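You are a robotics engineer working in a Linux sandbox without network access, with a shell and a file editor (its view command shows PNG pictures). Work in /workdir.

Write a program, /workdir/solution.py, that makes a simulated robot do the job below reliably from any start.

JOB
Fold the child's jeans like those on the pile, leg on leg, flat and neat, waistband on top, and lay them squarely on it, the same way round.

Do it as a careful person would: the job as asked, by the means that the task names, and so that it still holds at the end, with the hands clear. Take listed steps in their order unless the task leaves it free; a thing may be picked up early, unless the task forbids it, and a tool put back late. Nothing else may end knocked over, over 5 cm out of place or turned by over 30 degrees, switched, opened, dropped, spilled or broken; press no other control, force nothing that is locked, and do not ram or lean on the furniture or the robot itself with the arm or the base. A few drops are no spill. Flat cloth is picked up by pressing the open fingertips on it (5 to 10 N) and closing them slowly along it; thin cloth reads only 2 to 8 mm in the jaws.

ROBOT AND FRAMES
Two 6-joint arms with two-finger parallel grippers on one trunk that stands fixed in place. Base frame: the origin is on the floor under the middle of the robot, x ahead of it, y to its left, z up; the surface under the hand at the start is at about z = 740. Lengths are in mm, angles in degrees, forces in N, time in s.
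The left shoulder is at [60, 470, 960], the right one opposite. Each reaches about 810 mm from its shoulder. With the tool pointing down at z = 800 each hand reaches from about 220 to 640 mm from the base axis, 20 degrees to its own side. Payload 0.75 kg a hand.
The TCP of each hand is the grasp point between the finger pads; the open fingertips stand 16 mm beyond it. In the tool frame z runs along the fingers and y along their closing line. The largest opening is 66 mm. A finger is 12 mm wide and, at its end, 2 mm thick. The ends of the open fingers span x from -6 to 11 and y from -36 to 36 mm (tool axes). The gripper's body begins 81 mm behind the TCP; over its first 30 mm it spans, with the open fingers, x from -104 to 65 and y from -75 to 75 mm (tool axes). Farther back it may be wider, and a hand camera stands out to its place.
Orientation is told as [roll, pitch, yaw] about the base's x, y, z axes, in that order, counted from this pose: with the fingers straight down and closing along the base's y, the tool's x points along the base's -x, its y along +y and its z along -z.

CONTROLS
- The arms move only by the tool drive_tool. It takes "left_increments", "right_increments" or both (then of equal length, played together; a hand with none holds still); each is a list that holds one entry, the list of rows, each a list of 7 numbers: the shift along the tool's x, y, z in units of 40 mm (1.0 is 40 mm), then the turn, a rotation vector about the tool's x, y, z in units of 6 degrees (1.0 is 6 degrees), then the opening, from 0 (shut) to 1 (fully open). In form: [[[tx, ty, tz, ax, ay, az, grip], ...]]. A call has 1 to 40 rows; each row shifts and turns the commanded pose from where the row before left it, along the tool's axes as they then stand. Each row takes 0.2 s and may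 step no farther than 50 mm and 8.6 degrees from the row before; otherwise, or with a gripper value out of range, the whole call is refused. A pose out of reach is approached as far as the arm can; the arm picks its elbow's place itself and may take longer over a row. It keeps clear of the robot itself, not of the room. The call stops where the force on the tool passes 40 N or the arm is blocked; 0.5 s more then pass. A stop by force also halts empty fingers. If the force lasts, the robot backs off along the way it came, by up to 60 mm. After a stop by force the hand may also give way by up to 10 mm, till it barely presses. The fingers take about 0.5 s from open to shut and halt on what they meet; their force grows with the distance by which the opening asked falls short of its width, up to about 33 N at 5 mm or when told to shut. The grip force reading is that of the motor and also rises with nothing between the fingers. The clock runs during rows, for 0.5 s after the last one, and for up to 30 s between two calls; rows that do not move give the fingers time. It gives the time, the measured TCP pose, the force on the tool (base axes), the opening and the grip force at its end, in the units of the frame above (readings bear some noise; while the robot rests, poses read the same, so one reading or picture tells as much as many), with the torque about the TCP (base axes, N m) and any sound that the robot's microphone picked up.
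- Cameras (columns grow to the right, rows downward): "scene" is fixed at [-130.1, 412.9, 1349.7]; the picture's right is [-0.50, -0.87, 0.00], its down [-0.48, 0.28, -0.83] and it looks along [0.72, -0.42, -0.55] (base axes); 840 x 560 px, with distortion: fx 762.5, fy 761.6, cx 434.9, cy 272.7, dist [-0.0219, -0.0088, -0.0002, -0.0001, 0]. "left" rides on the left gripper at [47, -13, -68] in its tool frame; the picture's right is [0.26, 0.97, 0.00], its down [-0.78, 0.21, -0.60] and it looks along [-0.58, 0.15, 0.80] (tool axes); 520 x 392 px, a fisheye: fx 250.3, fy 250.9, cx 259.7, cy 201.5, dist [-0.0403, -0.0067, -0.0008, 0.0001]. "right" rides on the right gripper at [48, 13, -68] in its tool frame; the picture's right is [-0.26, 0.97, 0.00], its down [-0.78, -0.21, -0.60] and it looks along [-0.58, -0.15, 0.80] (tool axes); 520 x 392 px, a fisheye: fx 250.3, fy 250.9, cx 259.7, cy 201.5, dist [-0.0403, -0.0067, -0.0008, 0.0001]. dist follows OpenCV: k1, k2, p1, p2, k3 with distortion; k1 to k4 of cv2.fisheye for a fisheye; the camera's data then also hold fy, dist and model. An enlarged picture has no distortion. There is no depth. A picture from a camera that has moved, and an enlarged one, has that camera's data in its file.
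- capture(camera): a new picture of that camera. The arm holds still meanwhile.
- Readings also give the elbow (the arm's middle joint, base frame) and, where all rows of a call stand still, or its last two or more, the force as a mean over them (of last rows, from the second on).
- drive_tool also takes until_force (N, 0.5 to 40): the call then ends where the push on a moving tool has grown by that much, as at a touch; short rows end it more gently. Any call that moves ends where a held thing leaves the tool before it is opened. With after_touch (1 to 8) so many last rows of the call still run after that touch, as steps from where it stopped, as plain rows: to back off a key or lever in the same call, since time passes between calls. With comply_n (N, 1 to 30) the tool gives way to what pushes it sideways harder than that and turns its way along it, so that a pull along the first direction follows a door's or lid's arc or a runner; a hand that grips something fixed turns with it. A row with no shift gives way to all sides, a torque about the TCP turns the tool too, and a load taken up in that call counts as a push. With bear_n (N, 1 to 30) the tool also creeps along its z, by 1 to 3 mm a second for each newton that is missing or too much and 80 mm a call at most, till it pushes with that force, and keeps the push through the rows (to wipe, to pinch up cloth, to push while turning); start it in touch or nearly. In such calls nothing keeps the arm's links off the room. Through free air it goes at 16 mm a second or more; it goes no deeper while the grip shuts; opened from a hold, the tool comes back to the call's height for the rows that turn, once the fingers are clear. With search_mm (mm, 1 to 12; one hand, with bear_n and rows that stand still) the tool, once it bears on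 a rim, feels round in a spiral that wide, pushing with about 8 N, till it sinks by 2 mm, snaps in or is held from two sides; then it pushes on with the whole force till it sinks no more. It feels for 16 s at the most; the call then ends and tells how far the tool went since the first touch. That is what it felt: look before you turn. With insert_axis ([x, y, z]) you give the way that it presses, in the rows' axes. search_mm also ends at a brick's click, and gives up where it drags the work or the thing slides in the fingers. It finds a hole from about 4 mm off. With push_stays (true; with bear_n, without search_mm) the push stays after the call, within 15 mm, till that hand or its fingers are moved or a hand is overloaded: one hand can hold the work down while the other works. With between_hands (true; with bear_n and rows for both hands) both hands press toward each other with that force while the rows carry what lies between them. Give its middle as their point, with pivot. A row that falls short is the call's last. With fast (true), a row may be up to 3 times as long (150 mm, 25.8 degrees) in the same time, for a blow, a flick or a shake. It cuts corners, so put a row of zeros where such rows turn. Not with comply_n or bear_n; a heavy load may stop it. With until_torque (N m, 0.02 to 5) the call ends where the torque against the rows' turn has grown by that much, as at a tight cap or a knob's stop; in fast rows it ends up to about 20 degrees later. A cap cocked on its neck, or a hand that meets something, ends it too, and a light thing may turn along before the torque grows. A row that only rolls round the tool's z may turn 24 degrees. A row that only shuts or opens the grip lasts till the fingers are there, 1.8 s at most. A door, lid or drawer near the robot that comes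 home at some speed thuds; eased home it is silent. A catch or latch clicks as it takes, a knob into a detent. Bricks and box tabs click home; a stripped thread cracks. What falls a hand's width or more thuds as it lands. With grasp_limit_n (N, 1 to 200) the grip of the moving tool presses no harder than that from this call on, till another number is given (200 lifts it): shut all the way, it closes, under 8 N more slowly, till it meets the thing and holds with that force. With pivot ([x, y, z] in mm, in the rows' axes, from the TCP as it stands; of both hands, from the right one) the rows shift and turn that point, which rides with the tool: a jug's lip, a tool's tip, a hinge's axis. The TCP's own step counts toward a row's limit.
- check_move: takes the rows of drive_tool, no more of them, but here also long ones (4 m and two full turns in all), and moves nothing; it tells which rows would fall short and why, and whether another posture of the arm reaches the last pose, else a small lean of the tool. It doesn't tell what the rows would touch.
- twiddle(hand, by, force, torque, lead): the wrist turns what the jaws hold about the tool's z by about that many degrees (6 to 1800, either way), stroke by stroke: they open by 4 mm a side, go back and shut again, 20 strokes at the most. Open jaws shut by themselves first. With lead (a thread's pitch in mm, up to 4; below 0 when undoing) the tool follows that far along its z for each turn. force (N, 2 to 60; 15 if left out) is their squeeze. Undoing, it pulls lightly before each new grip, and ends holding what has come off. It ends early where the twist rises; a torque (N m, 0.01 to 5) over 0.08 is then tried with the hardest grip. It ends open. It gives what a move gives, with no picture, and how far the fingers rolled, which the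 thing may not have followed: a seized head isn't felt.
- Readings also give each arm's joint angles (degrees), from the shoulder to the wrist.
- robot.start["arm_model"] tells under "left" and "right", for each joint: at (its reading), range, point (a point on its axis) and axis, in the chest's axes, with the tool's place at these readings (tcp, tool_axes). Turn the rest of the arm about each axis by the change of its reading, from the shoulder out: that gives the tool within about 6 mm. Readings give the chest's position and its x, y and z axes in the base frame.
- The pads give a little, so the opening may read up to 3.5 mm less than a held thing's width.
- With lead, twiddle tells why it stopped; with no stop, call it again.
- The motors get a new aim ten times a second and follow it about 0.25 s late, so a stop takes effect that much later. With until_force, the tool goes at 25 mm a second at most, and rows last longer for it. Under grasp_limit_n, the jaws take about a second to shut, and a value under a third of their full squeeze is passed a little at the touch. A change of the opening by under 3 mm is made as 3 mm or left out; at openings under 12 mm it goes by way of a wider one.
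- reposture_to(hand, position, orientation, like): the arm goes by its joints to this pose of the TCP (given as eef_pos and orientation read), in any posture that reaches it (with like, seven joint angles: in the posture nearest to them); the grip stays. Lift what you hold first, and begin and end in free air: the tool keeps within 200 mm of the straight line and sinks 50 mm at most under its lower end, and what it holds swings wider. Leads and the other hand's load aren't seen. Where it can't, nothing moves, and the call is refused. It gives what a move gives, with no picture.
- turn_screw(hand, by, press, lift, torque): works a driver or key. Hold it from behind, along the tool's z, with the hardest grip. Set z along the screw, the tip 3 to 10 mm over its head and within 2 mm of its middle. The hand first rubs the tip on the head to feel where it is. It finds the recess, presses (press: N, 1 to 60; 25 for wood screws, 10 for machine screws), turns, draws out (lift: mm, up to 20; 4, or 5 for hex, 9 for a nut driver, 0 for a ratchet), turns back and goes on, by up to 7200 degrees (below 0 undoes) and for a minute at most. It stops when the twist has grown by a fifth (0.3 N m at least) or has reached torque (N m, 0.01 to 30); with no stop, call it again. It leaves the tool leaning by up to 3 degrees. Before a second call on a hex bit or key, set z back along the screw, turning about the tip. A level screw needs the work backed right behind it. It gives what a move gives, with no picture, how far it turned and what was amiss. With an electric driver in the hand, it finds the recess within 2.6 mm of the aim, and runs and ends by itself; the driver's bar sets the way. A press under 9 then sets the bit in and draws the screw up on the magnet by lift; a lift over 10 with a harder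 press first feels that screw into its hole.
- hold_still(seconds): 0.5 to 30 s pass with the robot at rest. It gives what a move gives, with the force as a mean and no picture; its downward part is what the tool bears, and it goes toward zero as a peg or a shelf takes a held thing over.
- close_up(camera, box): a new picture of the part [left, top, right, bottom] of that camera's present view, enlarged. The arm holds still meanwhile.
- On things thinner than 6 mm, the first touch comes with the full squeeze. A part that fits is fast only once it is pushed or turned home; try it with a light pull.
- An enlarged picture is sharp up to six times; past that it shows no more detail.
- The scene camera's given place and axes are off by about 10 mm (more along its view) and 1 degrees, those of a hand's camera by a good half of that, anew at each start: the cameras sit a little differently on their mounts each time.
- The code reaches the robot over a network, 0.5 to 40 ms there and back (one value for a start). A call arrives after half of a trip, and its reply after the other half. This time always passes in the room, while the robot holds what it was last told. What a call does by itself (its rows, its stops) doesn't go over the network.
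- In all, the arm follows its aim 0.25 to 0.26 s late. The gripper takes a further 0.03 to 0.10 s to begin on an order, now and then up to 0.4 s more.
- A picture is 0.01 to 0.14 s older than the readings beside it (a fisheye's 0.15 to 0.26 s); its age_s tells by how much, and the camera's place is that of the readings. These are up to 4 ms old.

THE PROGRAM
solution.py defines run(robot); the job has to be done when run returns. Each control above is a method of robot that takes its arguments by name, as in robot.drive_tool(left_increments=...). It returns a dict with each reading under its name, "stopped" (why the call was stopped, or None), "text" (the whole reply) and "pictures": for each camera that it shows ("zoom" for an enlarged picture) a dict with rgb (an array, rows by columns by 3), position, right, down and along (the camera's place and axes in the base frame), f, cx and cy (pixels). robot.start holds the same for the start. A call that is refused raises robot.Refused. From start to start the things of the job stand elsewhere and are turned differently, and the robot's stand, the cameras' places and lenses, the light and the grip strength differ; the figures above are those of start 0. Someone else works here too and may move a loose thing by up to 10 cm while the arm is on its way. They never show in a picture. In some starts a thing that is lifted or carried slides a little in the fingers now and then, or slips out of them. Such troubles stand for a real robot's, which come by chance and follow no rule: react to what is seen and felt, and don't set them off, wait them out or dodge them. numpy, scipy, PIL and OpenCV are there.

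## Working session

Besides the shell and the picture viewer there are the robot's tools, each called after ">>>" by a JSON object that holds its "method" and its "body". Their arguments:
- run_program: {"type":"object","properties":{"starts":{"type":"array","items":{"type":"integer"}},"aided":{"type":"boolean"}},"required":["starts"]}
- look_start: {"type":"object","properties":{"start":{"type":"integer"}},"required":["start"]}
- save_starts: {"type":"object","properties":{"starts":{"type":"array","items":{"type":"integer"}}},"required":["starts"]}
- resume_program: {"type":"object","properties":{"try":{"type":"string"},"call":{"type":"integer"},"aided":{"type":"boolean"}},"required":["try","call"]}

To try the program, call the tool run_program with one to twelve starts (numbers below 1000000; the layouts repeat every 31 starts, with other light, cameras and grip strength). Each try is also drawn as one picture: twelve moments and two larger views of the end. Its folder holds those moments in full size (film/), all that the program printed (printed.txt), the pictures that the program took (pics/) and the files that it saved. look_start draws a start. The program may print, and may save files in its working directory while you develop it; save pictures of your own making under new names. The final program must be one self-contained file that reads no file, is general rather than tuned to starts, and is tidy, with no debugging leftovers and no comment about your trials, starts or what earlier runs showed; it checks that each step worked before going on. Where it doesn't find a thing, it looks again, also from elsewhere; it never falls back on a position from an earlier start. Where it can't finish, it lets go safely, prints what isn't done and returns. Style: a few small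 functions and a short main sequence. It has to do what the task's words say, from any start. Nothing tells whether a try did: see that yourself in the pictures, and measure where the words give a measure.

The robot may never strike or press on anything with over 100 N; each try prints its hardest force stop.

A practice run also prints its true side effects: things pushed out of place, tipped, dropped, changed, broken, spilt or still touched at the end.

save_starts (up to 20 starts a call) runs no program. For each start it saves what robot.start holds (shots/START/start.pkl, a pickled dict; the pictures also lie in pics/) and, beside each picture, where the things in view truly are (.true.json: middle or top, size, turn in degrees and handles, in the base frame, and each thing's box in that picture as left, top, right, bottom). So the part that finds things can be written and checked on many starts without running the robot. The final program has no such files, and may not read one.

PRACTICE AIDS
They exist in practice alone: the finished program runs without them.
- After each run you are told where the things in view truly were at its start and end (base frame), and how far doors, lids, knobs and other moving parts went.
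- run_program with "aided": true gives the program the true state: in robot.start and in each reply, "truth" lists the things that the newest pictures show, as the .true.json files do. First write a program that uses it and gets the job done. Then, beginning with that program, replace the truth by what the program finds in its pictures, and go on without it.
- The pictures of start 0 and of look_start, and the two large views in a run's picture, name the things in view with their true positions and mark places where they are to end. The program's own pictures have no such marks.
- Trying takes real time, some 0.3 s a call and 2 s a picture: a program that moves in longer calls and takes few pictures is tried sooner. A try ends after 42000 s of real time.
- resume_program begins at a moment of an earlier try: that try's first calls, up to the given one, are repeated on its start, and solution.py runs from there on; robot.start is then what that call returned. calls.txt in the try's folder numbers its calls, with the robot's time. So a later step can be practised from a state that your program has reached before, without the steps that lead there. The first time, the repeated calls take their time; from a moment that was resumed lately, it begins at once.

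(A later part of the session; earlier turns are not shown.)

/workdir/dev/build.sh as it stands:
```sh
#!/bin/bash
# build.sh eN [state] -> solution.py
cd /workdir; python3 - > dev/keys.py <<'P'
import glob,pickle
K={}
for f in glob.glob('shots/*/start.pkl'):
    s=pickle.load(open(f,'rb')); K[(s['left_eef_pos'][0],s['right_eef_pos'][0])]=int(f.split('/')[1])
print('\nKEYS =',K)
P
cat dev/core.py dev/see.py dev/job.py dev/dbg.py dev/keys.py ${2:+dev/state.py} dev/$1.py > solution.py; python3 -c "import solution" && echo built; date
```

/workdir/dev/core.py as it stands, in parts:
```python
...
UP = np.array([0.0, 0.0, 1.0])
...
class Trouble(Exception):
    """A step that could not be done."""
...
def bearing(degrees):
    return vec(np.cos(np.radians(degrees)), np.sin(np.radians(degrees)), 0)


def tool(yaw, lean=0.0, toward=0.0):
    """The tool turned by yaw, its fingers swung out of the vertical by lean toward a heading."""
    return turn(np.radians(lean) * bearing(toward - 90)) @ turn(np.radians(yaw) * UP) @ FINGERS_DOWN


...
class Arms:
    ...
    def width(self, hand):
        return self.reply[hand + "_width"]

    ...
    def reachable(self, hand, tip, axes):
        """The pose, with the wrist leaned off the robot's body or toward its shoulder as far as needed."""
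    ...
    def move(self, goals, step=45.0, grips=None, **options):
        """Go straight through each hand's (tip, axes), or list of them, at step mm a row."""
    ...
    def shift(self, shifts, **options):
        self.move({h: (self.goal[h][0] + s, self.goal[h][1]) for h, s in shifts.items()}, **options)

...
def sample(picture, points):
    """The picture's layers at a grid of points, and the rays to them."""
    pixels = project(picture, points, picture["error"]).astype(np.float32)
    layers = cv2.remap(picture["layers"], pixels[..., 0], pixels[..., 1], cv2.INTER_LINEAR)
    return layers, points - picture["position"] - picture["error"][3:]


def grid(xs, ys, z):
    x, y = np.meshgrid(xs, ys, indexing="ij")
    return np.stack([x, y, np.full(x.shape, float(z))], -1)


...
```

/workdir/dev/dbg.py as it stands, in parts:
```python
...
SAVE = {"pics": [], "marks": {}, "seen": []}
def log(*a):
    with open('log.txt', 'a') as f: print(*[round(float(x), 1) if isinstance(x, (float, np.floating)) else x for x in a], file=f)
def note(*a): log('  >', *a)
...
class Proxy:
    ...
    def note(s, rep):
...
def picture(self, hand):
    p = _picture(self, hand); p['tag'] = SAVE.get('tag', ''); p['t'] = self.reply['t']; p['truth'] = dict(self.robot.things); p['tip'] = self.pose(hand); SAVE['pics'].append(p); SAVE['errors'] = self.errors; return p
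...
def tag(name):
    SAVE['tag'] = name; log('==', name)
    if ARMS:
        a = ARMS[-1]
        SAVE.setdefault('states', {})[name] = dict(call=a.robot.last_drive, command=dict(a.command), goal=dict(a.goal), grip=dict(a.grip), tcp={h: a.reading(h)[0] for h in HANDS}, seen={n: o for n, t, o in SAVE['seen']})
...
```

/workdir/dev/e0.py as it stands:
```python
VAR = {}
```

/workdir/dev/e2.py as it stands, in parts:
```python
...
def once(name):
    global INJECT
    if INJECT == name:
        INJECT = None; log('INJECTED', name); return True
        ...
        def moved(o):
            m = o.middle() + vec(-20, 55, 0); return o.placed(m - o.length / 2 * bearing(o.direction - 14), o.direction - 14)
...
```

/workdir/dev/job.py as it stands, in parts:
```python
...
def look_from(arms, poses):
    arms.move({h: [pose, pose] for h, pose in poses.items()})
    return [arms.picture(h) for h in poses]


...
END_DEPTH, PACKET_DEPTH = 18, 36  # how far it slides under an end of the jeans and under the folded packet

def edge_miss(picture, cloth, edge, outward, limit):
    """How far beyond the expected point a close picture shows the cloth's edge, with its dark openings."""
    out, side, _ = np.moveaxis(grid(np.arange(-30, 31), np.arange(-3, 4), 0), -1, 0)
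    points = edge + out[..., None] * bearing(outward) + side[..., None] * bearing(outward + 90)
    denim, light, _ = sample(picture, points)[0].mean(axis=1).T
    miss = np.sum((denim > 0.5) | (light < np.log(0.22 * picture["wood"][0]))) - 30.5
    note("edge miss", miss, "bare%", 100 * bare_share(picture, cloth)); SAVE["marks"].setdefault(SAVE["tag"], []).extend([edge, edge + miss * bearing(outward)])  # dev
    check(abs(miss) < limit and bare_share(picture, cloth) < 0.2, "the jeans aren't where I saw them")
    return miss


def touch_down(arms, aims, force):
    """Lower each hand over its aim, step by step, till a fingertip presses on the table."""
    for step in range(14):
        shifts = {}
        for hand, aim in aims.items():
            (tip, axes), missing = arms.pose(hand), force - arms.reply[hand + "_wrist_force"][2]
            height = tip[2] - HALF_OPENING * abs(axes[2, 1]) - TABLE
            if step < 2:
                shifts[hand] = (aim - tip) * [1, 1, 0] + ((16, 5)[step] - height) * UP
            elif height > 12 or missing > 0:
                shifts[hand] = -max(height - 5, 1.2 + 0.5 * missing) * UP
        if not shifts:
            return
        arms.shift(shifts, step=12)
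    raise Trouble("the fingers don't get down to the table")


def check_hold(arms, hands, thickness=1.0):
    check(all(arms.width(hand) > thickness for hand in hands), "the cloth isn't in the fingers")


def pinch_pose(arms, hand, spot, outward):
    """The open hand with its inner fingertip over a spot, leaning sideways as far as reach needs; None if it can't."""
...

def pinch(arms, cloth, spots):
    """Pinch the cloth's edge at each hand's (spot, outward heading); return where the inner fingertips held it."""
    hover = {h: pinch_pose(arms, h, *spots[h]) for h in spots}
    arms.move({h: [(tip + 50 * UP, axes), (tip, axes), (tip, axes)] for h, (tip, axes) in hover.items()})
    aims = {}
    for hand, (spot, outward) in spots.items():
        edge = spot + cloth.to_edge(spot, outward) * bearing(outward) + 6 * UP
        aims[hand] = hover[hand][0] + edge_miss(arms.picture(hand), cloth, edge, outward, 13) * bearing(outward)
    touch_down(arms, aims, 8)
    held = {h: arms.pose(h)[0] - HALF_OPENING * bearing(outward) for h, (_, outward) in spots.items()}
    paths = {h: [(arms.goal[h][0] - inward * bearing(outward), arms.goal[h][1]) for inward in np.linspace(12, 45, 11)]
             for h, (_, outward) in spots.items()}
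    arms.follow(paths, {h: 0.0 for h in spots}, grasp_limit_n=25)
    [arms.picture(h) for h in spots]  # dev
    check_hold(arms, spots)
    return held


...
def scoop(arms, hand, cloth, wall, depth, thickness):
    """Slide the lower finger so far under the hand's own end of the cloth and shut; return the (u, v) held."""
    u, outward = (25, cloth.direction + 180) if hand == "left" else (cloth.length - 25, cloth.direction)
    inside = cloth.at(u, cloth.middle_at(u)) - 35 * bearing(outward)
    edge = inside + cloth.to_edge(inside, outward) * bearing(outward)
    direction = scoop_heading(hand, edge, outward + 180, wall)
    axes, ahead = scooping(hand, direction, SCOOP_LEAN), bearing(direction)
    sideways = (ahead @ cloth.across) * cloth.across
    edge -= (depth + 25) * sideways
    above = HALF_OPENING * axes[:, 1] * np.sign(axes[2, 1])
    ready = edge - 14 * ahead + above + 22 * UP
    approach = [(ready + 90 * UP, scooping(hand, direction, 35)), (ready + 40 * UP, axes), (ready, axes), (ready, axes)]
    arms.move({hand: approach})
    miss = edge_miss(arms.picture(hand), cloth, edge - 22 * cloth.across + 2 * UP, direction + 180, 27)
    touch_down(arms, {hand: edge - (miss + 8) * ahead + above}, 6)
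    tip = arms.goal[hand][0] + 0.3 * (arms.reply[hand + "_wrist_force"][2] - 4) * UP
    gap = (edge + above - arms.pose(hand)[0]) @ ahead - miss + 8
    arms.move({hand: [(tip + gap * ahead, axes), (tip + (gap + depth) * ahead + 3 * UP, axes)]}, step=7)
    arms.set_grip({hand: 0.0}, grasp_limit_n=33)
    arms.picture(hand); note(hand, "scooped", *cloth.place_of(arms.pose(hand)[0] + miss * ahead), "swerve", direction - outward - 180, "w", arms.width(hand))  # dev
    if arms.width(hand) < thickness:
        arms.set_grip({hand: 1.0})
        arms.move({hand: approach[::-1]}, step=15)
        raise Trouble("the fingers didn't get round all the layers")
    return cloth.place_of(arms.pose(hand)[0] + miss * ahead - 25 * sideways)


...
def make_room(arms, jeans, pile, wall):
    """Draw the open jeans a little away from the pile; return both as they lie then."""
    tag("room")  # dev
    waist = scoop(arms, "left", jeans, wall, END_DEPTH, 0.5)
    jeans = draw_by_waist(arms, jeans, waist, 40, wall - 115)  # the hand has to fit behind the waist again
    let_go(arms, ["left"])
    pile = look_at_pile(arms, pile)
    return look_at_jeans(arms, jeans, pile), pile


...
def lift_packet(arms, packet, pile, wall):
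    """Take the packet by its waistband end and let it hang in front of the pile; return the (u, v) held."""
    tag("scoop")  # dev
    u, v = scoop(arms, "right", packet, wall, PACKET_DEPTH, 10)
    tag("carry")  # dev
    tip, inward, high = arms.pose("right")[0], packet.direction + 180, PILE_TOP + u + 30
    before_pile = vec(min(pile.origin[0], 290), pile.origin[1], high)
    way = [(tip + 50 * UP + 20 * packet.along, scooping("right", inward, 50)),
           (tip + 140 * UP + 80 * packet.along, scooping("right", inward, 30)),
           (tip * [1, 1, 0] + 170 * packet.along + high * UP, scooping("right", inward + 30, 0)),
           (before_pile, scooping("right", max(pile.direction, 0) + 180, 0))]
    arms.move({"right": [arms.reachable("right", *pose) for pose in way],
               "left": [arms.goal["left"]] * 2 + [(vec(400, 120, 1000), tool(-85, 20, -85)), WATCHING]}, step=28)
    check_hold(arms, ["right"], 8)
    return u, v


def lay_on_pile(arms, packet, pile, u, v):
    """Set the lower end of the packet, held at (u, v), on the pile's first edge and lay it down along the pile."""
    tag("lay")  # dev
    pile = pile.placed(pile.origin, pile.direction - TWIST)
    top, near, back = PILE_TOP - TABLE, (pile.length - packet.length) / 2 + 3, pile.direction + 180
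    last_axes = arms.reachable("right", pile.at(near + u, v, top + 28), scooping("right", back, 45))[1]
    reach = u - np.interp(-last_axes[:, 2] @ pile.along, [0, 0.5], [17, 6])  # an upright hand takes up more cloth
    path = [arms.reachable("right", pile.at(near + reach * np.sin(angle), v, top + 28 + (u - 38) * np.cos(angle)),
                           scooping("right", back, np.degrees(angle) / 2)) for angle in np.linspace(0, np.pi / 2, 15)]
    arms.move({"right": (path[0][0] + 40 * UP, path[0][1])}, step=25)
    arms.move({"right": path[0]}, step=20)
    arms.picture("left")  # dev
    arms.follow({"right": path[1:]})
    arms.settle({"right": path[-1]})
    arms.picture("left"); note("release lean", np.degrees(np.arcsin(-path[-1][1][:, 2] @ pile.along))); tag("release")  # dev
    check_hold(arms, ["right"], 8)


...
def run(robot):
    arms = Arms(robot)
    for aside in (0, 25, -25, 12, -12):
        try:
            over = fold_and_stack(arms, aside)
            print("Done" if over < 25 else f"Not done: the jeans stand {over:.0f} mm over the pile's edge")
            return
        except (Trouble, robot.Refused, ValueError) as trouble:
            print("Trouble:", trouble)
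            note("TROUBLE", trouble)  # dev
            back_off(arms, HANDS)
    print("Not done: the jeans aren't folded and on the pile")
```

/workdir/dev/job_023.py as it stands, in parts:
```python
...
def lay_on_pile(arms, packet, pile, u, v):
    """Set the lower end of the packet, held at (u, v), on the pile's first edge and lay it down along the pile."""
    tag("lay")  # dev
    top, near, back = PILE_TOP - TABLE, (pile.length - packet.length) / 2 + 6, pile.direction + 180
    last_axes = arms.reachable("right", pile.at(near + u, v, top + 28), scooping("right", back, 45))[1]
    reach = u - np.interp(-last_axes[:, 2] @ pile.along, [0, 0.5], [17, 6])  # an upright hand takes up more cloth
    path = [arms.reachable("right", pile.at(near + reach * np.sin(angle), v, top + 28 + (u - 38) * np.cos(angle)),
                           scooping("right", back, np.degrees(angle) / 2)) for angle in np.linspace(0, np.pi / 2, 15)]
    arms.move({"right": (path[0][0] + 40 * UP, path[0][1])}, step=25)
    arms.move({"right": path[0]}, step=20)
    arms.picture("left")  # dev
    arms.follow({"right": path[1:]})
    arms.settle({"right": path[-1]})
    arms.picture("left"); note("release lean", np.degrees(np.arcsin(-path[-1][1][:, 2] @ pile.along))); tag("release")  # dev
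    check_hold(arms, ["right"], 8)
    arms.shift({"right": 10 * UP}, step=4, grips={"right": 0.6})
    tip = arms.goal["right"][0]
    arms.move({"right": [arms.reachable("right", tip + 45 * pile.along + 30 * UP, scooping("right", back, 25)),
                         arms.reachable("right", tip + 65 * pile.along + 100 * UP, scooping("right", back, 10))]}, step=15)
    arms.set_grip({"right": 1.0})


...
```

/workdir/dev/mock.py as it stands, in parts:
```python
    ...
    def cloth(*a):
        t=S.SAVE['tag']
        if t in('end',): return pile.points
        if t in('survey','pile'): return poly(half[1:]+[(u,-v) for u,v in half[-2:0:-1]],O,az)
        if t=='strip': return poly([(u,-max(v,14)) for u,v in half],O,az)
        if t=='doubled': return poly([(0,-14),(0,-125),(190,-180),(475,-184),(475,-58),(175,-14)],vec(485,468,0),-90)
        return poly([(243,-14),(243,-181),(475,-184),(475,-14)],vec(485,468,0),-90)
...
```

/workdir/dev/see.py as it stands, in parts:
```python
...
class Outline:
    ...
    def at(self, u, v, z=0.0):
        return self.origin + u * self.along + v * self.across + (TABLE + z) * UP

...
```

View /workdir/view/a.png

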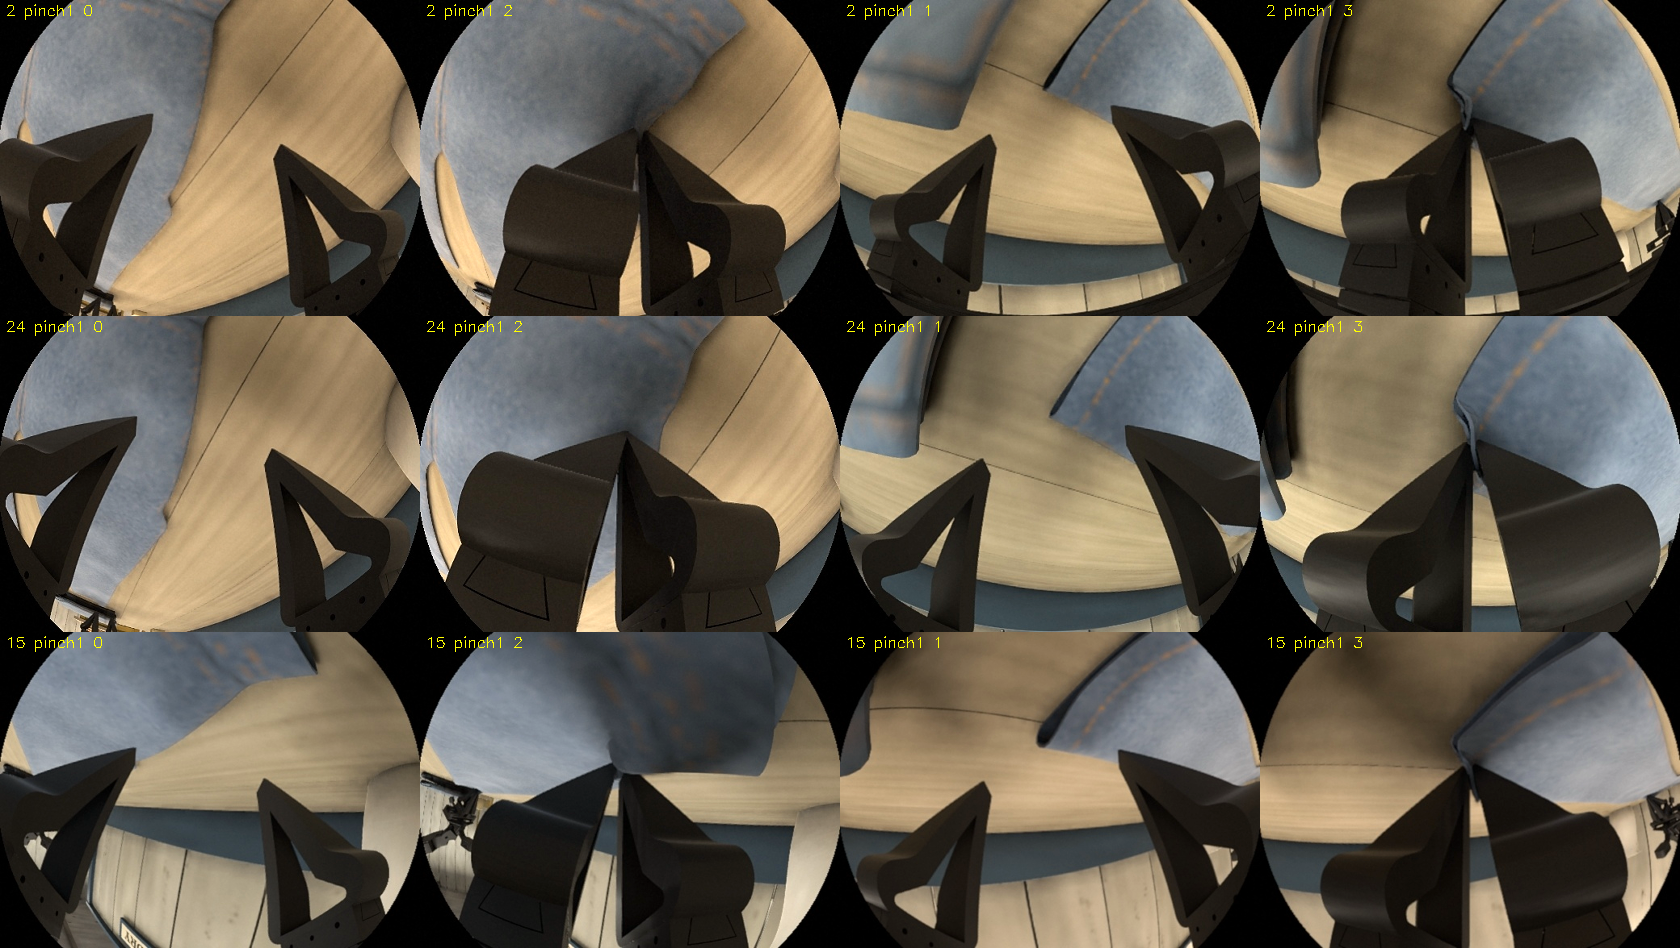

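```bash
cd /workdir/dev; grep -A20 "== pinch1" ../runs/025_start24/log.txt | cut -c1-200; echo; for d in ../runs/02[35]_*; do echo -n "$d "; awk '/== pinch1/{f=1} /== fold1/{if(f){print a; print b; exit}} f&&/ l goal/{a=b;b=$0}' $d/log.txt | cut -c1-110 | sed 's/.*goal=//' | tr '\n' ' '; echo; done
```

```text
== pinch1
#48 t=53.7 l goal=[630, 379, 772] off=[3, -3, 6] ang=1 F=[2, -1, 3] w=65.7
#48 t=53.7 r goal=[587, -191, 772] off=[2, 5, 9] ang=1 F=[3, 2, 2] w=66.1
  > edge miss 5.5 bare% 0.1
  > edge miss -2.5 bare% 0.6
#51 t=55.0 l goal=[633, 382, 750] off=[-1, -2, 2] ang=0 F=[-10, 0, 2] w=65.7
#51 t=55.0 r goal=[584, -194, 748] off=[2, 6, 9] ang=1 F=[3, 2, 2] w=66.1
#52 t=55.9 l goal=[636, 382, 743] off=[0, -2, 2] ang=0 F=[-14, 2, 1] w=65.7
#52 t=55.9 r goal=[584, -195, 736] off=[0, 6, 8] ang=1 F=[-2, -1, 2] w=66.1
#53 t=56.6 l goal=[636, 382, 738] off=[1, -2, 5] ang=0 F=[-14, 2, 5] w=65.7
#53 t=56.6 r goal=[584, -195, 732] off=[0, 7, 11] ang=1 F=[-2, 0, 6] w=66.1
#54 t=57.3 l goal=[636, 382, 736] off=[1, -2, 7] ang=0 F=[-14, 2, 8] w=65.7
#54 t=57.3 r goal=[584, -195, 730] off=[0, 7, 13] ang=1 F=[-8, -5, 10] w=66.1
      truth own [[230, -143, 749], [586, -189, 749], [609, 457, 743], [368, 489, 750]] box [[609, 457], [368, 489], [230, -143], [586, -189]] top 759.0 neck [483.0, 464.0, 750.0]
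#55 t=58.0 l goal=[636, 382, 734] off=[3, -2, 9] ang=0 F=[-14, 2, 7] w=66.1
#56 t=58.8 l goal=[636, 382, 733] off=[4, -2, 10] ang=1 F=[-9, 2, 9] w=66.1
      truth own [[230, -143, 749], [571, -161, 749], [612, 455, 744], [370, 488, 751]] box [[612, 455], [370, 488], [230, -143], [587, -155]] top 761.0 neck [485.0, 464.0, 750.0]
#57 t=61.5 l goal=[592, 373, 733] off=[10, 1, 10] ang=2 F=[13, -1, 11] w=0.0
#57 t=61.5 r goal=[557, -160, 730] off=[12, -1, 14] ang=2 F=[8, 0, 12] w=3.0
  > TROUBLE the cloth isn't in the fingers
== back off
--
== pinch1
#89 t=99.7 l goal=[628, 383, 772] off=[-2, -1, -4] ang=1 F=[-2, 0, 2] w=65.7
#89 t=99.7 r goal=[575, -178, 772] off=[1, -4, -3] ang=1 F=[3, 2, 3] w=66.1
  > edge miss 3.5 bare% 0.1
  > edge miss -6.5 bare% 3.8
#92 t=100.7 l goal=[633, 385, 761] off=[-6, -1, -8] ang=1 F=[-12, 2, 2] w=65.7
#92 t=100.7 r goal=[570, -169, 759] off=[-1, -3, -3] ang=1 F=[2, 1, 2] w=66.1
#93 t=101.5 l goal=[637, 384, 753] off=[-5, 0, -7] ang=1 F=[-13, 2, 2] w=65.7
#93 t=101.5 r goal=[572, -170, 748] off=[-3, -3, -3] ang=1 F=[-7, -5, 6] w=66.1
#94 t=102.2 l goal=[637, 384, 749] off=[-5, -1, -5] ang=1 F=[-5, 0, 2] w=65.7
#94 t=102.2 r goal=[572, -170, 745] off=[-3, -3, -1] ang=1 F=[-8, -5, 6] w=66.1
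#95 t=102.9 l goal=[637, 384, 745] off=[-4, -1, -1] ang=1 F=[-10, 2, 6] w=65.7
#95 t=102.9 r goal=[572, -170, 743] off=[-3, -2, 1] ang=1 F=[-12, -7, 8] w=66.1
#96 t=103.6 l goal=[637, 384, 743] off=[-3, -1, 1] ang=1 F=[-9, 1, 9] w=65.7
#96 t=103.6 r goal=[572, -170, 742] off=[-2, -2, 2] ang=0 F=[-5, -3, 9] w=66.1
      truth own [[230, -143, 749], [552, -142, 753], [609, 450, 742], [369, 489, 751]] box [[609, 450], [369, 489], [230, -143], [584, -128]] top 768.0 neck [484.0, 467.0, 750.0]
#97 t=106.6 l goal=[593, 375, 743] off=[4, 3, 1] ang=0 F=[12, -2, 11] w=2.3
#97 t=106.6 r goal=[544, -134, 742] off=[9, -9, 2] ang=1 F=[11, 3, 12] w=3.8
== fold1
  > left held 83.4 125.5 slant 18.0 lean 0.0
  > right held 608.3 137.0 slant -45.0 lean 4.0

../runs/023_start15 [735, 356, 739] off=[3, -4, 10] ang=1 F=[-12, 1, 8] w=65.9 [702, 326, 739] off=[11, 4, 10] ang=1 F=[12, 2, 7] w=2.6 
../runs/023_start17 [604, 368, 733] off=[3, -6, 10] ang=1 F=[-6, 1, 9] w=66.0 [562, 354, 733] off=[11, -1, 10] ang=1 F=[10, -1, 10] w=2.4 
../runs/023_start18 [602, 353, 734] off=[1, -3, 9] ang=0 F=[-11, 2, 9] w=65.9 [558, 344, 734] off=[10, -1, 9] ang=2 F=[10, -2, 10] w=2.2 
../runs/023_start19 [607, 327, 731] off=[4, -2, 11] ang=0 F=[-4, 1, 8] w=66.0 [563, 315, 731] off=[13, 1, 10] ang=2 F=[11, -3, 11] w=2.0 
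../runs/023_start2 [571, 421, 733] off=[3, -3, 9] ang=0 F=[0, -1, 9] w=65.9 [529, 407, 733] off=[11, 1, 9] ang=1 F=[10, 0, 11] w=2.2 
../runs/023_start22 [555, 371, 731] off=[4, -4, 11] ang=1 F=[-4, 0, 9] w=65.9 [513, 354, 731] off=[12, 0, 11] ang=2 F=[10, -1, 11] w=2.5 
../runs/023_start23 [512, 380, 733] off=[5, -4, 10] ang=1 F=[-2, 0, 10] w=66.1 [470, 363, 733] off=[13, -1, 10] ang=2 F=[9, -1, 13] w=3.4 
../runs/023_start24 [642, 359, 731] off=[5, -2, 14] ang=1 F=[-6, 3, 10] w=66.1 [598, 351, 731] off=[13, -1, 13] ang=2 F=[12, -2, 11] w=2.3 
../runs/023_start25 [509, 337, 733] off=[5, -4, 12] ang=1 F=[-2, 1, 12] w=66.0 [467, 320, 733] off=[14, -1, 12] ang=2 F=[8, 0, 12] w=2.5 
../runs/023_start28 [524, 348, 733] off=[4, -2, 11] ang=1 F=[-4, 1, 9] w=66.0 [482, 333, 733] off=[15, 2, 10] ang=2 F=[9, 0, 13] w=2.3 
../runs/023_start29 [589, 371, 732] off=[4, -2, 10] ang=1 F=[-3, 0, 8] w=65.9 [548, 353, 732] off=[10, 2, 10] ang=2 F=[10, 0, 11] w=2.7 
../runs/023_start30 [582, 330, 729] off=[6, -3, 14] ang=1 F=[-5, 2, 10] w=66.0 [538, 317, 729] off=[13, -1, 13] ang=2 F=[10, -2, 12] w=2.5 
../runs/025_start10 [596, 389, 731] off=[3, -3, 12] ang=1 F=[-3, 0, 10] w=65.9 [554, 372, 731] off=[11, 3, 11] ang=2 F=[11, -1, 11] w=2.4 
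../runs/025_start1002 [597, 396, 735] off=[3, -4, 8] ang=1 F=[3, -1, 8] w=66.0 [555, 379, 735] off=[9, 0, 8] ang=1 F=[11, 0, 10] w=2.6 
../runs/025_start1007 [731, 373, 736] off=[2, -5, 11] ang=1 F=[-10, -1, 8] w=66.1 [695, 345, 736] off=[11, 3, 11] ang=2 F=[12, 2, 7] w=2.3 
../runs/025_start15 [728, 376, 732] off=[6, -5, 17] ang=1 F=[-2, 0, 8] w=65.9 [693, 348, 732] off=[13, 2, 17] ang=2 F=[9, 2, 10] w=2.6 
../runs/025_start16 [515, 384, 740] off=[0, -2, 3] ang=0 F=[0, 0, 10] w=65.9 [475, 362, 740] off=[7, 2, 4] ang=1 F=[9, 0, 12] w=2.5 
../runs/025_start2 [570, 420, 732] off=[4, -4, 10] ang=1 F=[0, 0, 9] w=65.9 [528, 405, 732] off=[11, 0, 9] ang=1 F=[10, 0, 11] w=2.2 
../runs/025_start20 [621, 418, 734] off=[3, -4, 9] ang=0 F=[-4, 1, 8] w=65.9 [579, 400, 734] off=[9, 1, 9] ang=1 F=[12, 0, 9] w=2.5 
../runs/025_start24 [637, 384, 743] off=[-3, -1, 1] ang=1 F=[-9, 1, 9] w=65.7 [593, 375, 743] off=[4, 3, 1] ang=0 F=[12, -2, 11] w=2.3 
../runs/025_start5 [576, 367, 731] off=[4, -3, 12] ang=1 F=[-3, 1, 10] w=66.0 [533, 354, 731] off=[11, 1, 12] ang=2 F=[10, -2, 11] w=6.1 
../runs/025_start6 [520, 365, 732] off=[6, -1, 11] ang=1 F=[0, 0, 9] w=66.0 [478, 349, 732] off=[13, 2, 10] ang=2 F=[8, 0, 11] w=2.6 
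```

```bash
cd /workdir/dev; cp job.py job_025.py; python3 - <<'P'
s=open('job.py').read()
def rep(a,b):
    global s
    assert s.count(a)==1,(s.count(a),a)
    s=s.replace(a,b)
rep('''def edge_miss(picture, cloth, edge, outward, limit):
    """How far beyond the expected point a close picture shows the cloth's edge, with its dark openings."""
    out, side, _ = np.moveaxis(grid(np.arange(-30, 31), np.arange(-3, 4), 0), -1, 0)
    points = edge + out[..., None] * bearing(outward) + side[..., None] * bearing(outward + 90)
    denim, light, _ = sample(picture, points)[0].mean(axis=1).T
    miss = np.sum((denim > 0.5) | (light < np.log(0.22 * picture["wood"][0]))) - 30.5
''','''def edge_beyond(picture, edge, outward, most):
    """How far beyond the expected point a picture shows the cloth's edge, with its dark openings."""
    out, side, _ = np.moveaxis(grid(np.arange(-most, most + 1), np.arange(-3, 4), 0), -1, 0)
    points = edge + out[..., None] * bearing(outward) + side[..., None] * bearing(outward + 90)
    denim, light, _ = sample(picture, points)[0].mean(axis=1).T
    return np.sum((denim > 0.5) | (light < np.log(0.22 * picture["wood"][0]))) - most - 0.5


def edge_miss(picture, cloth, edge, outward, limit):
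    """The same from close by, making sure that the cloth hasn't been moved."""
    miss = edge_beyond(picture, edge, outward, limit + 12)
''')
rep('''def pinch(arms, cloth, spots):
    """Pinch the cloth's edge at each hand's (spot, outward heading); return where the inner fingertips held it."""
    hover = {h: pinch_pose(arms, h, *spots[h]) for h in spots}
    arms.move({h: [(tip + 50 * UP, axes), (tip, axes), (tip, axes)] for h, (tip, axes) in hover.items()})
''','''def try_pinch(arms, cloth, spots, force):
    """Press the open fingertips on the cloth's edge and shut them; return where the inner ones caught it."""
    hover = {h: pinch_pose(arms, h, *spots[h]) for h in spots}
    arms.move({h: [(tip + 50 * UP, axes), (tip, axes), (tip, axes)] for h, (tip, axes) in hover.items()},
              grips={h: 1.0 for h in spots})
''')
rep('''cloth, edge, outward, 13)''','''cloth, edge, outward, 14)''')
rep('''    touch_down(arms, aims, 8)
''','''    touch_down(arms, aims, force)
''')
rep('''    check_hold(arms, spots)
    return held
''','''    return {h: at for h, at in held.items() if arms.width(h) > 1 and not once("miss " + h)}  # dev
    return {h: at for h, at in held.items() if arms.width(h) > 1}


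def pinch(arms, cloth, spots):
    """Pinch the cloth at each hand's (spot, outward heading), again with a hand that stays empty."""
    held = {}
    for force in (8, 9, 10):
        held.update(try_pinch(arms, cloth, {h: spot for h, spot in spots.items() if h not in held}, force))
        if len(held) == len(spots):
            return held
    raise Trouble("the fingers don't catch the cloth")
''')
rep('''direction + 180, 27)''','''direction + 180, 32)''')
rep('''waist, 40, wall - 115)''','''waist, 62, wall - 115)''')
rep('''    u, v = scoop(arms, "right", packet, wall, PACKET_DEPTH, 10)
    tag("carry")  # dev
''','''    behind = arms.reachable("left", packet.at(-130, 0, 230), tool(packet.direction))
    fold = packet.at(0, 0, 8), packet.direction + 180
    before = edge_beyond(look_from(arms, {"left": behind})[0], *fold, 50)
    u, v = scoop(arms, "right", packet, wall, PACKET_DEPTH, 10)
    pushed = edge_beyond(arms.picture("left"), *fold, 50) - before
    u += np.clip(pushed, 0, PACKET_DEPTH)  # as far as the finger has pushed the packet, it holds less of it
    note("pushed", pushed, "before", before); tag("carry")  # dev
''')
rep('''(pile.length - packet.length) / 2 + 3, pile''','''(pile.length - packet.length) / 2 + 6, pile''')
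rep('''    reach = u - np.interp(-last_axes[:, 2] @ pile.along, [0, 0.5], [17, 6])''','''    reach = u - np.interp(-last_axes[:, 2] @ pile.along, [0, 0.5], [22, 11])''')
rep('''top + 28 + (u - 38) * np.cos(angle))''','''top + 28 + (u - 43) * np.cos(angle))''')
rep('''over < 25''','''over < 20''')
open('job.py','w').write(s)
P
cat mock.py | head -70; grep -n "once" e0.py dbg.py
```

```text
# kinematic dry run of solution.py: vision stubbed from truth; checks code paths and joint ranges.  mock.py START px py dir
import sys,os; sys.path.insert(0,'/workdir'); os.makedirs('/tmp/mock',exist_ok=True); os.chdir('/tmp/mock')
import numpy as np, pickle, json, glob, cv2, solution as S
from scipy.spatial.transform import Rotation
from solution import *
def one(s,pl):
    if os.path.exists('log.txt'): os.remove('log.txt')
    start=pickle.load(open(f'/workdir/shots/{s}/start.pkl','rb'))
    K=[t for f in glob.glob(f'/workdir/shots/{s}/pics/*.true.json') for t in json.load(open(f))['things'] if t['name']=='small jeans'][0]
    K=np.array(K['own_corners'])*[1,1,0]; O=(K[2]+K[3])/2; az=heading((K[0]+K[1])/2-O); bad=[]
    def poly(P,O,az):
        g=grid(np.arange(-10,660,2.5),np.arange(-200,200,2.5),0).reshape(-1,3); g=g[[cv2.pointPolygonTest(np.float32(P),tuple(q[:2]),False)>=0 for q in g]]
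        return O+g[:,:2]@[bearing(az),bearing(az+90)]
    half=[(0,0),(0,125),(190,180),(644,187),(644,82),(175,0)]
    class R:
        Refused=KeyboardInterrupt
        def __init__(r):
            r.start=start; r.rep=dict(start); r.M={h:dict(start['arm_model'][h],chest=vec(*start['chest position'])) for h in HANDS}
            r.a={h:vec(*start[h+'_joint angles']) for h in HANDS}; r.p={h:joint_motions(r.M[h],r.a[h],np.zeros(3))[1] for h in HANDS}
        def drive_tool(r,**kw):
            for h in HANDS:
                for row in kw.get(h+'_increments',[[]])[0]:
                    p,A=r.p[h]; row=np.array(row); p=p+A@row[:3]*40; A=turn(A@np.radians(row[3:6]*6))@A; r.p[h]=p,A; a=r.a[h]; m=r.M[h]; mv=[any(x) for x in m['axis']]; w=vec(200,200,200,1,1,1)
                    for _ in range(5):
                        J,(at,held)=joint_motions(m,a,p); miss=np.r_[turn_between(held,A),p-at]*w; Q=J*w[:,None]; a[mv]+=np.degrees(np.linalg.solve(Q.T@Q+20*np.eye(6),Q.T@miss))
                    b=[f'J{i+1}={a[i]:.0f}' for i,(lo,hi) in enumerate(m['range']) if mv[i] and not lo+3<a[i]<hi-3]
                    if b or np.linalg.norm(miss)>3: bad.append((S.SAVE.get('tag'),h[0],b,p.round().astype(int).tolist()))
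                    r.rep.update({h+'_eef_pos':p.tolist(),h+'_orientation':Rotation.from_matrix(A@FINGERS_DOWN).as_euler('xyz',degrees=True).tolist(),h+'_joint angles':a.tolist(),h+'_width':max(13,66*row[6]),h+'_wrist_force':[0,0,14]})
            r.rep.update(stopped=None,text='',t=r.rep['t']+0.5+0.2*len(next(v for k,v in kw.items() if 'incr' in k)[0])); return dict(r.rep)
    Arms.picture=lambda self,h:dict(hand=h,position=np.zeros(3))
    S.calibrate=lambda p:({h:np.zeros(12) for h in HANDS},np.zeros(3)); S.edge_miss=lambda *a:0; S.scene=lambda *a:0
    pile=Outline(poly([(0,-85),(0,85),(226,85),(226,-85)],vec(*pl[:2],0)-113*bearing(pl[2]),pl[2]),pl[2]); S.find_pile=lambda *a:pile
    S.waistband_mark=lambda *a:5; S.look_at_free_end=lambda a,st,p:(S.look_at(a,{'right':st.at(st.length-95,0)}),st)[1]
    S.find_wall=lambda p:688 if s in(8,21) else 648
    def cloth(*a):
        t=S.SAVE['tag']
        if t in('end',): return pile.points
        if t in('survey','pile'): return poly(half[1:]+[(u,-v) for u,v in half[-2:0:-1]],O,az)
        if t=='strip': return poly([(u,-max(v,14)) for u,v in half],O,az)
        if t=='doubled': return poly([(0,-14),(0,-125),(190,-180),(475,-184),(475,-58),(175,-14)],vec(485,468,0),-90)
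        return poly([(243,-14),(243,-181),(475,-184),(475,-14)],vec(485,468,0),-90)
    S.denim_patches=lambda *a,**k:[cloth()]
    import io,contextlib
    with contextlib.redirect_stdout(io.StringIO()): S.run(R())
    pass; L=open('log.txt').read()
    print([l.strip() for l in L.split('\n') if 'TROUBLE' in l or 'scooped' in l or 'room' in l or 'release' in l and 'lean' in l])
    if 'Traceback' in L: print(L[L.index('Traceback'):][-200:])
    seen=set(); print(s,pl,'t',[l for l in L.split('\n') if ' t=' in l][-1].split()[1],[b for b in bad if not((b[0],b[1]) in seen or seen.add((b[0],b[1])))])
for s,pl in {20:(458,-351,12),27:(440,-350,7),11:(557,-367,-10),0:(424,-385,0),1:(611,-384,-25),4:(432,-312,27),8:(351,-308,12),9:(400,-358,-20),12:(478,-403,22),14:(496,-405,-28),15:(557,-367,-10),26:(378,-348,16),29:(377,-412,-1),30:(455,-378,28),21:(365,-355,7)}.items(): one(s,pl)
```

```bash
cd /workdir/dev; sed -i 's/S.edge_miss=lambda \*a:0;/S.edge_miss=S.edge_beyond=lambda *a:0;/' mock.py
cat > e0.py <<'P'
INJECT = None
VAR = {}
def once(name):
    global INJECT
    if INJECT == name:
        INJECT = None; log('INJECTED', name); return True
P
./build.sh e0; python3 mock.py 2>&1 | cut -c1-330 | tail -32
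cat e0.py > e4.py; cat >> e4.py <<'P'
VAR = {3: dict(INJECT='miss left'), 9: dict(INJECT='miss right'), 20: dict(SHOVE=22), 13: dict(SHOVE=22)}
SHOVE = 0
_scoop = scoop
def scoop(arms, hand, cloth, wall, depth, thickness):
    r = _scoop(arms, hand, cloth, wall, depth - (SHOVE if SAVE['tag'] == 'scoop' else 0), thickness)
    if SHOVE and SAVE['tag'] == 'scoop':
        arms.shift({hand: -SHOVE * cloth.along}, step=8); r = r[0] - SHOVE, r[1]; log('SHOVED', r)
    return r
P
./build.sh e4
```

```text
built
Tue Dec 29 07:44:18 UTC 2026
['> left scooped 35.1 24.8 swerve -36.0 w 13', '> room 80.4', '> right scooped 600.8 -29.3 swerve 0.0 w 13', '> right scooped 169.4 -3.0 swerve 0.0 w 13', '> release lean 32.1']
20 (458, -351, 12) t t=130.9 [('pinch1', 'r', ['J2=68'], [696, -164, 759])]
['> left scooped 38.3 24.8 swerve -28.0 w 13', '> room 100.1', '> right scooped 601.1 -29.3 swerve 6.0 w 13', '> right scooped 169.4 -2.9 swerve 0.0 w 13', '> release lean 39.1']
27 (440, -350, 7) t t=131.1 []
['== room', '> left scooped 43.0 -0.6 swerve 0.0 w 13', '> left scooped 43.3 24.8 swerve 0.0 w 13', '> room 22.7', '> right scooped 600.8 -29.3 swerve 0.0 w 13', '> right scooped 169.4 -2.9 swerve 0.0 w 13', '> release lean 12.7']
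11 (557, -367, -10) t t=149.7 []
['> left scooped 43.3 24.7 swerve -0.0 w 13', '> room 85.6', '> right scooped 600.8 -29.3 swerve 0.0 w 13', '> right scooped 169.4 -2.9 swerve 0.0 w 13', '> release lean 45.0']
0 (424, -385, 0) t t=128.9 []
['> left scooped 43.3 24.8 swerve 0.0 w 13', '> room inf', '> right scooped 600.8 -29.4 swerve 0.0 w 13', '> right scooped 169.4 -3.0 swerve 0.0 w 13', '> release lean 8.4']
1 (611, -384, -25) t t=128.5 []
['> left scooped 32.3 24.7 swerve -42.0 w 13', '> room 85.3', '> right scooped 600.8 -29.3 swerve 0.0 w 13', '> right scooped 169.4 -2.9 swerve 0.0 w 13', '> release lean 35.0']
4 (432, -312, 27) t t=131.3 []
['> left scooped 37.6 24.8 swerve -30.0 w 13', '> room 62.1', '> right scooped 600.8 -29.4 swerve 0.0 w 13', '> right scooped 169.4 -3.0 swerve 0.0 w 13', '> release lean 45.0']
8 (351, -308, 12) t t=129.9 []
['> left scooped 43.3 24.8 swerve 0.0 w 13', '> room -8.4', '> right scooped 600.8 -29.3 swerve 0.0 w 13', '> right scooped 169.5 -2.9 swerve 0.0 w 13', '> release lean 45.0']
9 (400, -358, -20) t t=129.3 []
['> left scooped 39.6 24.7 swerve -24.0 w 13', '> room inf', '> right scooped 603.9 -29.3 swerve 22.0 w 13', '> right scooped 169.4 -2.9 swerve 0.0 w 13', '> release lean 30.2']
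12 (478, -403, 22) t t=131.5 []
['> left scooped 40.2 24.7 swerve -22.0 w 13', '> room 81.0', '> right scooped 600.8 -29.3 swerve 0.0 w 13', '> right scooped 169.4 -2.9 swerve 0.0 w 13', '> release lean 36.8']
14 (496, -405, -28) t t=129.9 [('pinch1', 'r', ['J2=68'], [705, -187, 759])]
['== room', '> left scooped 43.0 -0.6 swerve 0.0 w 13', '> left scooped 43.3 24.8 swerve 0.0 w 13', '> room 46.3', '> right scooped 600.8 -29.3 swerve 0.0 w 13', '> right scooped 169.4 -2.9 swerve 0.0 w 13', '> release lean 12.7']
15 (557, -367, -10) t t=149.5 [('room', 'l', ['J2=68'], [596, 420, 782]), ('pinch1', 'l', ['J2=68'], [727, 345, 759])]
['> left scooped 43.3 24.8 swerve 0.0 w 13', '> room 9.9', '> right scooped 600.8 -29.3 swerve 0.0 w 13', '> right scooped 169.4 -2.9 swerve 0.0 w 13', '> release lean 45.0']
26 (378, -348, 16) t t=130.7 []
['> left scooped 43.3 24.8 swerve 0.0 w 13', '> room 90.8', '> right scooped 600.8 -29.4 swerve 0.0 w 13', '> right scooped 169.4 -3.0 swerve 0.0 w 13', '> release lean 45.0']
29 (377, -412, -1) t t=129.1 []
['> left scooped 43.3 24.8 swerve -0.0 w 13', '> room 78.9', '> right scooped 600.8 -29.3 swerve 0.0 w 13', '> right scooped 169.4 -2.9 swerve 0.0 w 13', '> release lean 35.2']
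30 (455, -378, 28) t t=130.3 []
['> left scooped 36.8 24.8 swerve -32.0 w 13', '> room 123.8', '> right scooped 600.8 -29.4 swerve 0.0 w 13', '> right scooped 169.5 -3.0 swerve 0.0 w 13', '> release lean 45.0']
21 (365, -355, 7) t t=129.9 []
built
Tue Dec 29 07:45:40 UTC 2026
```

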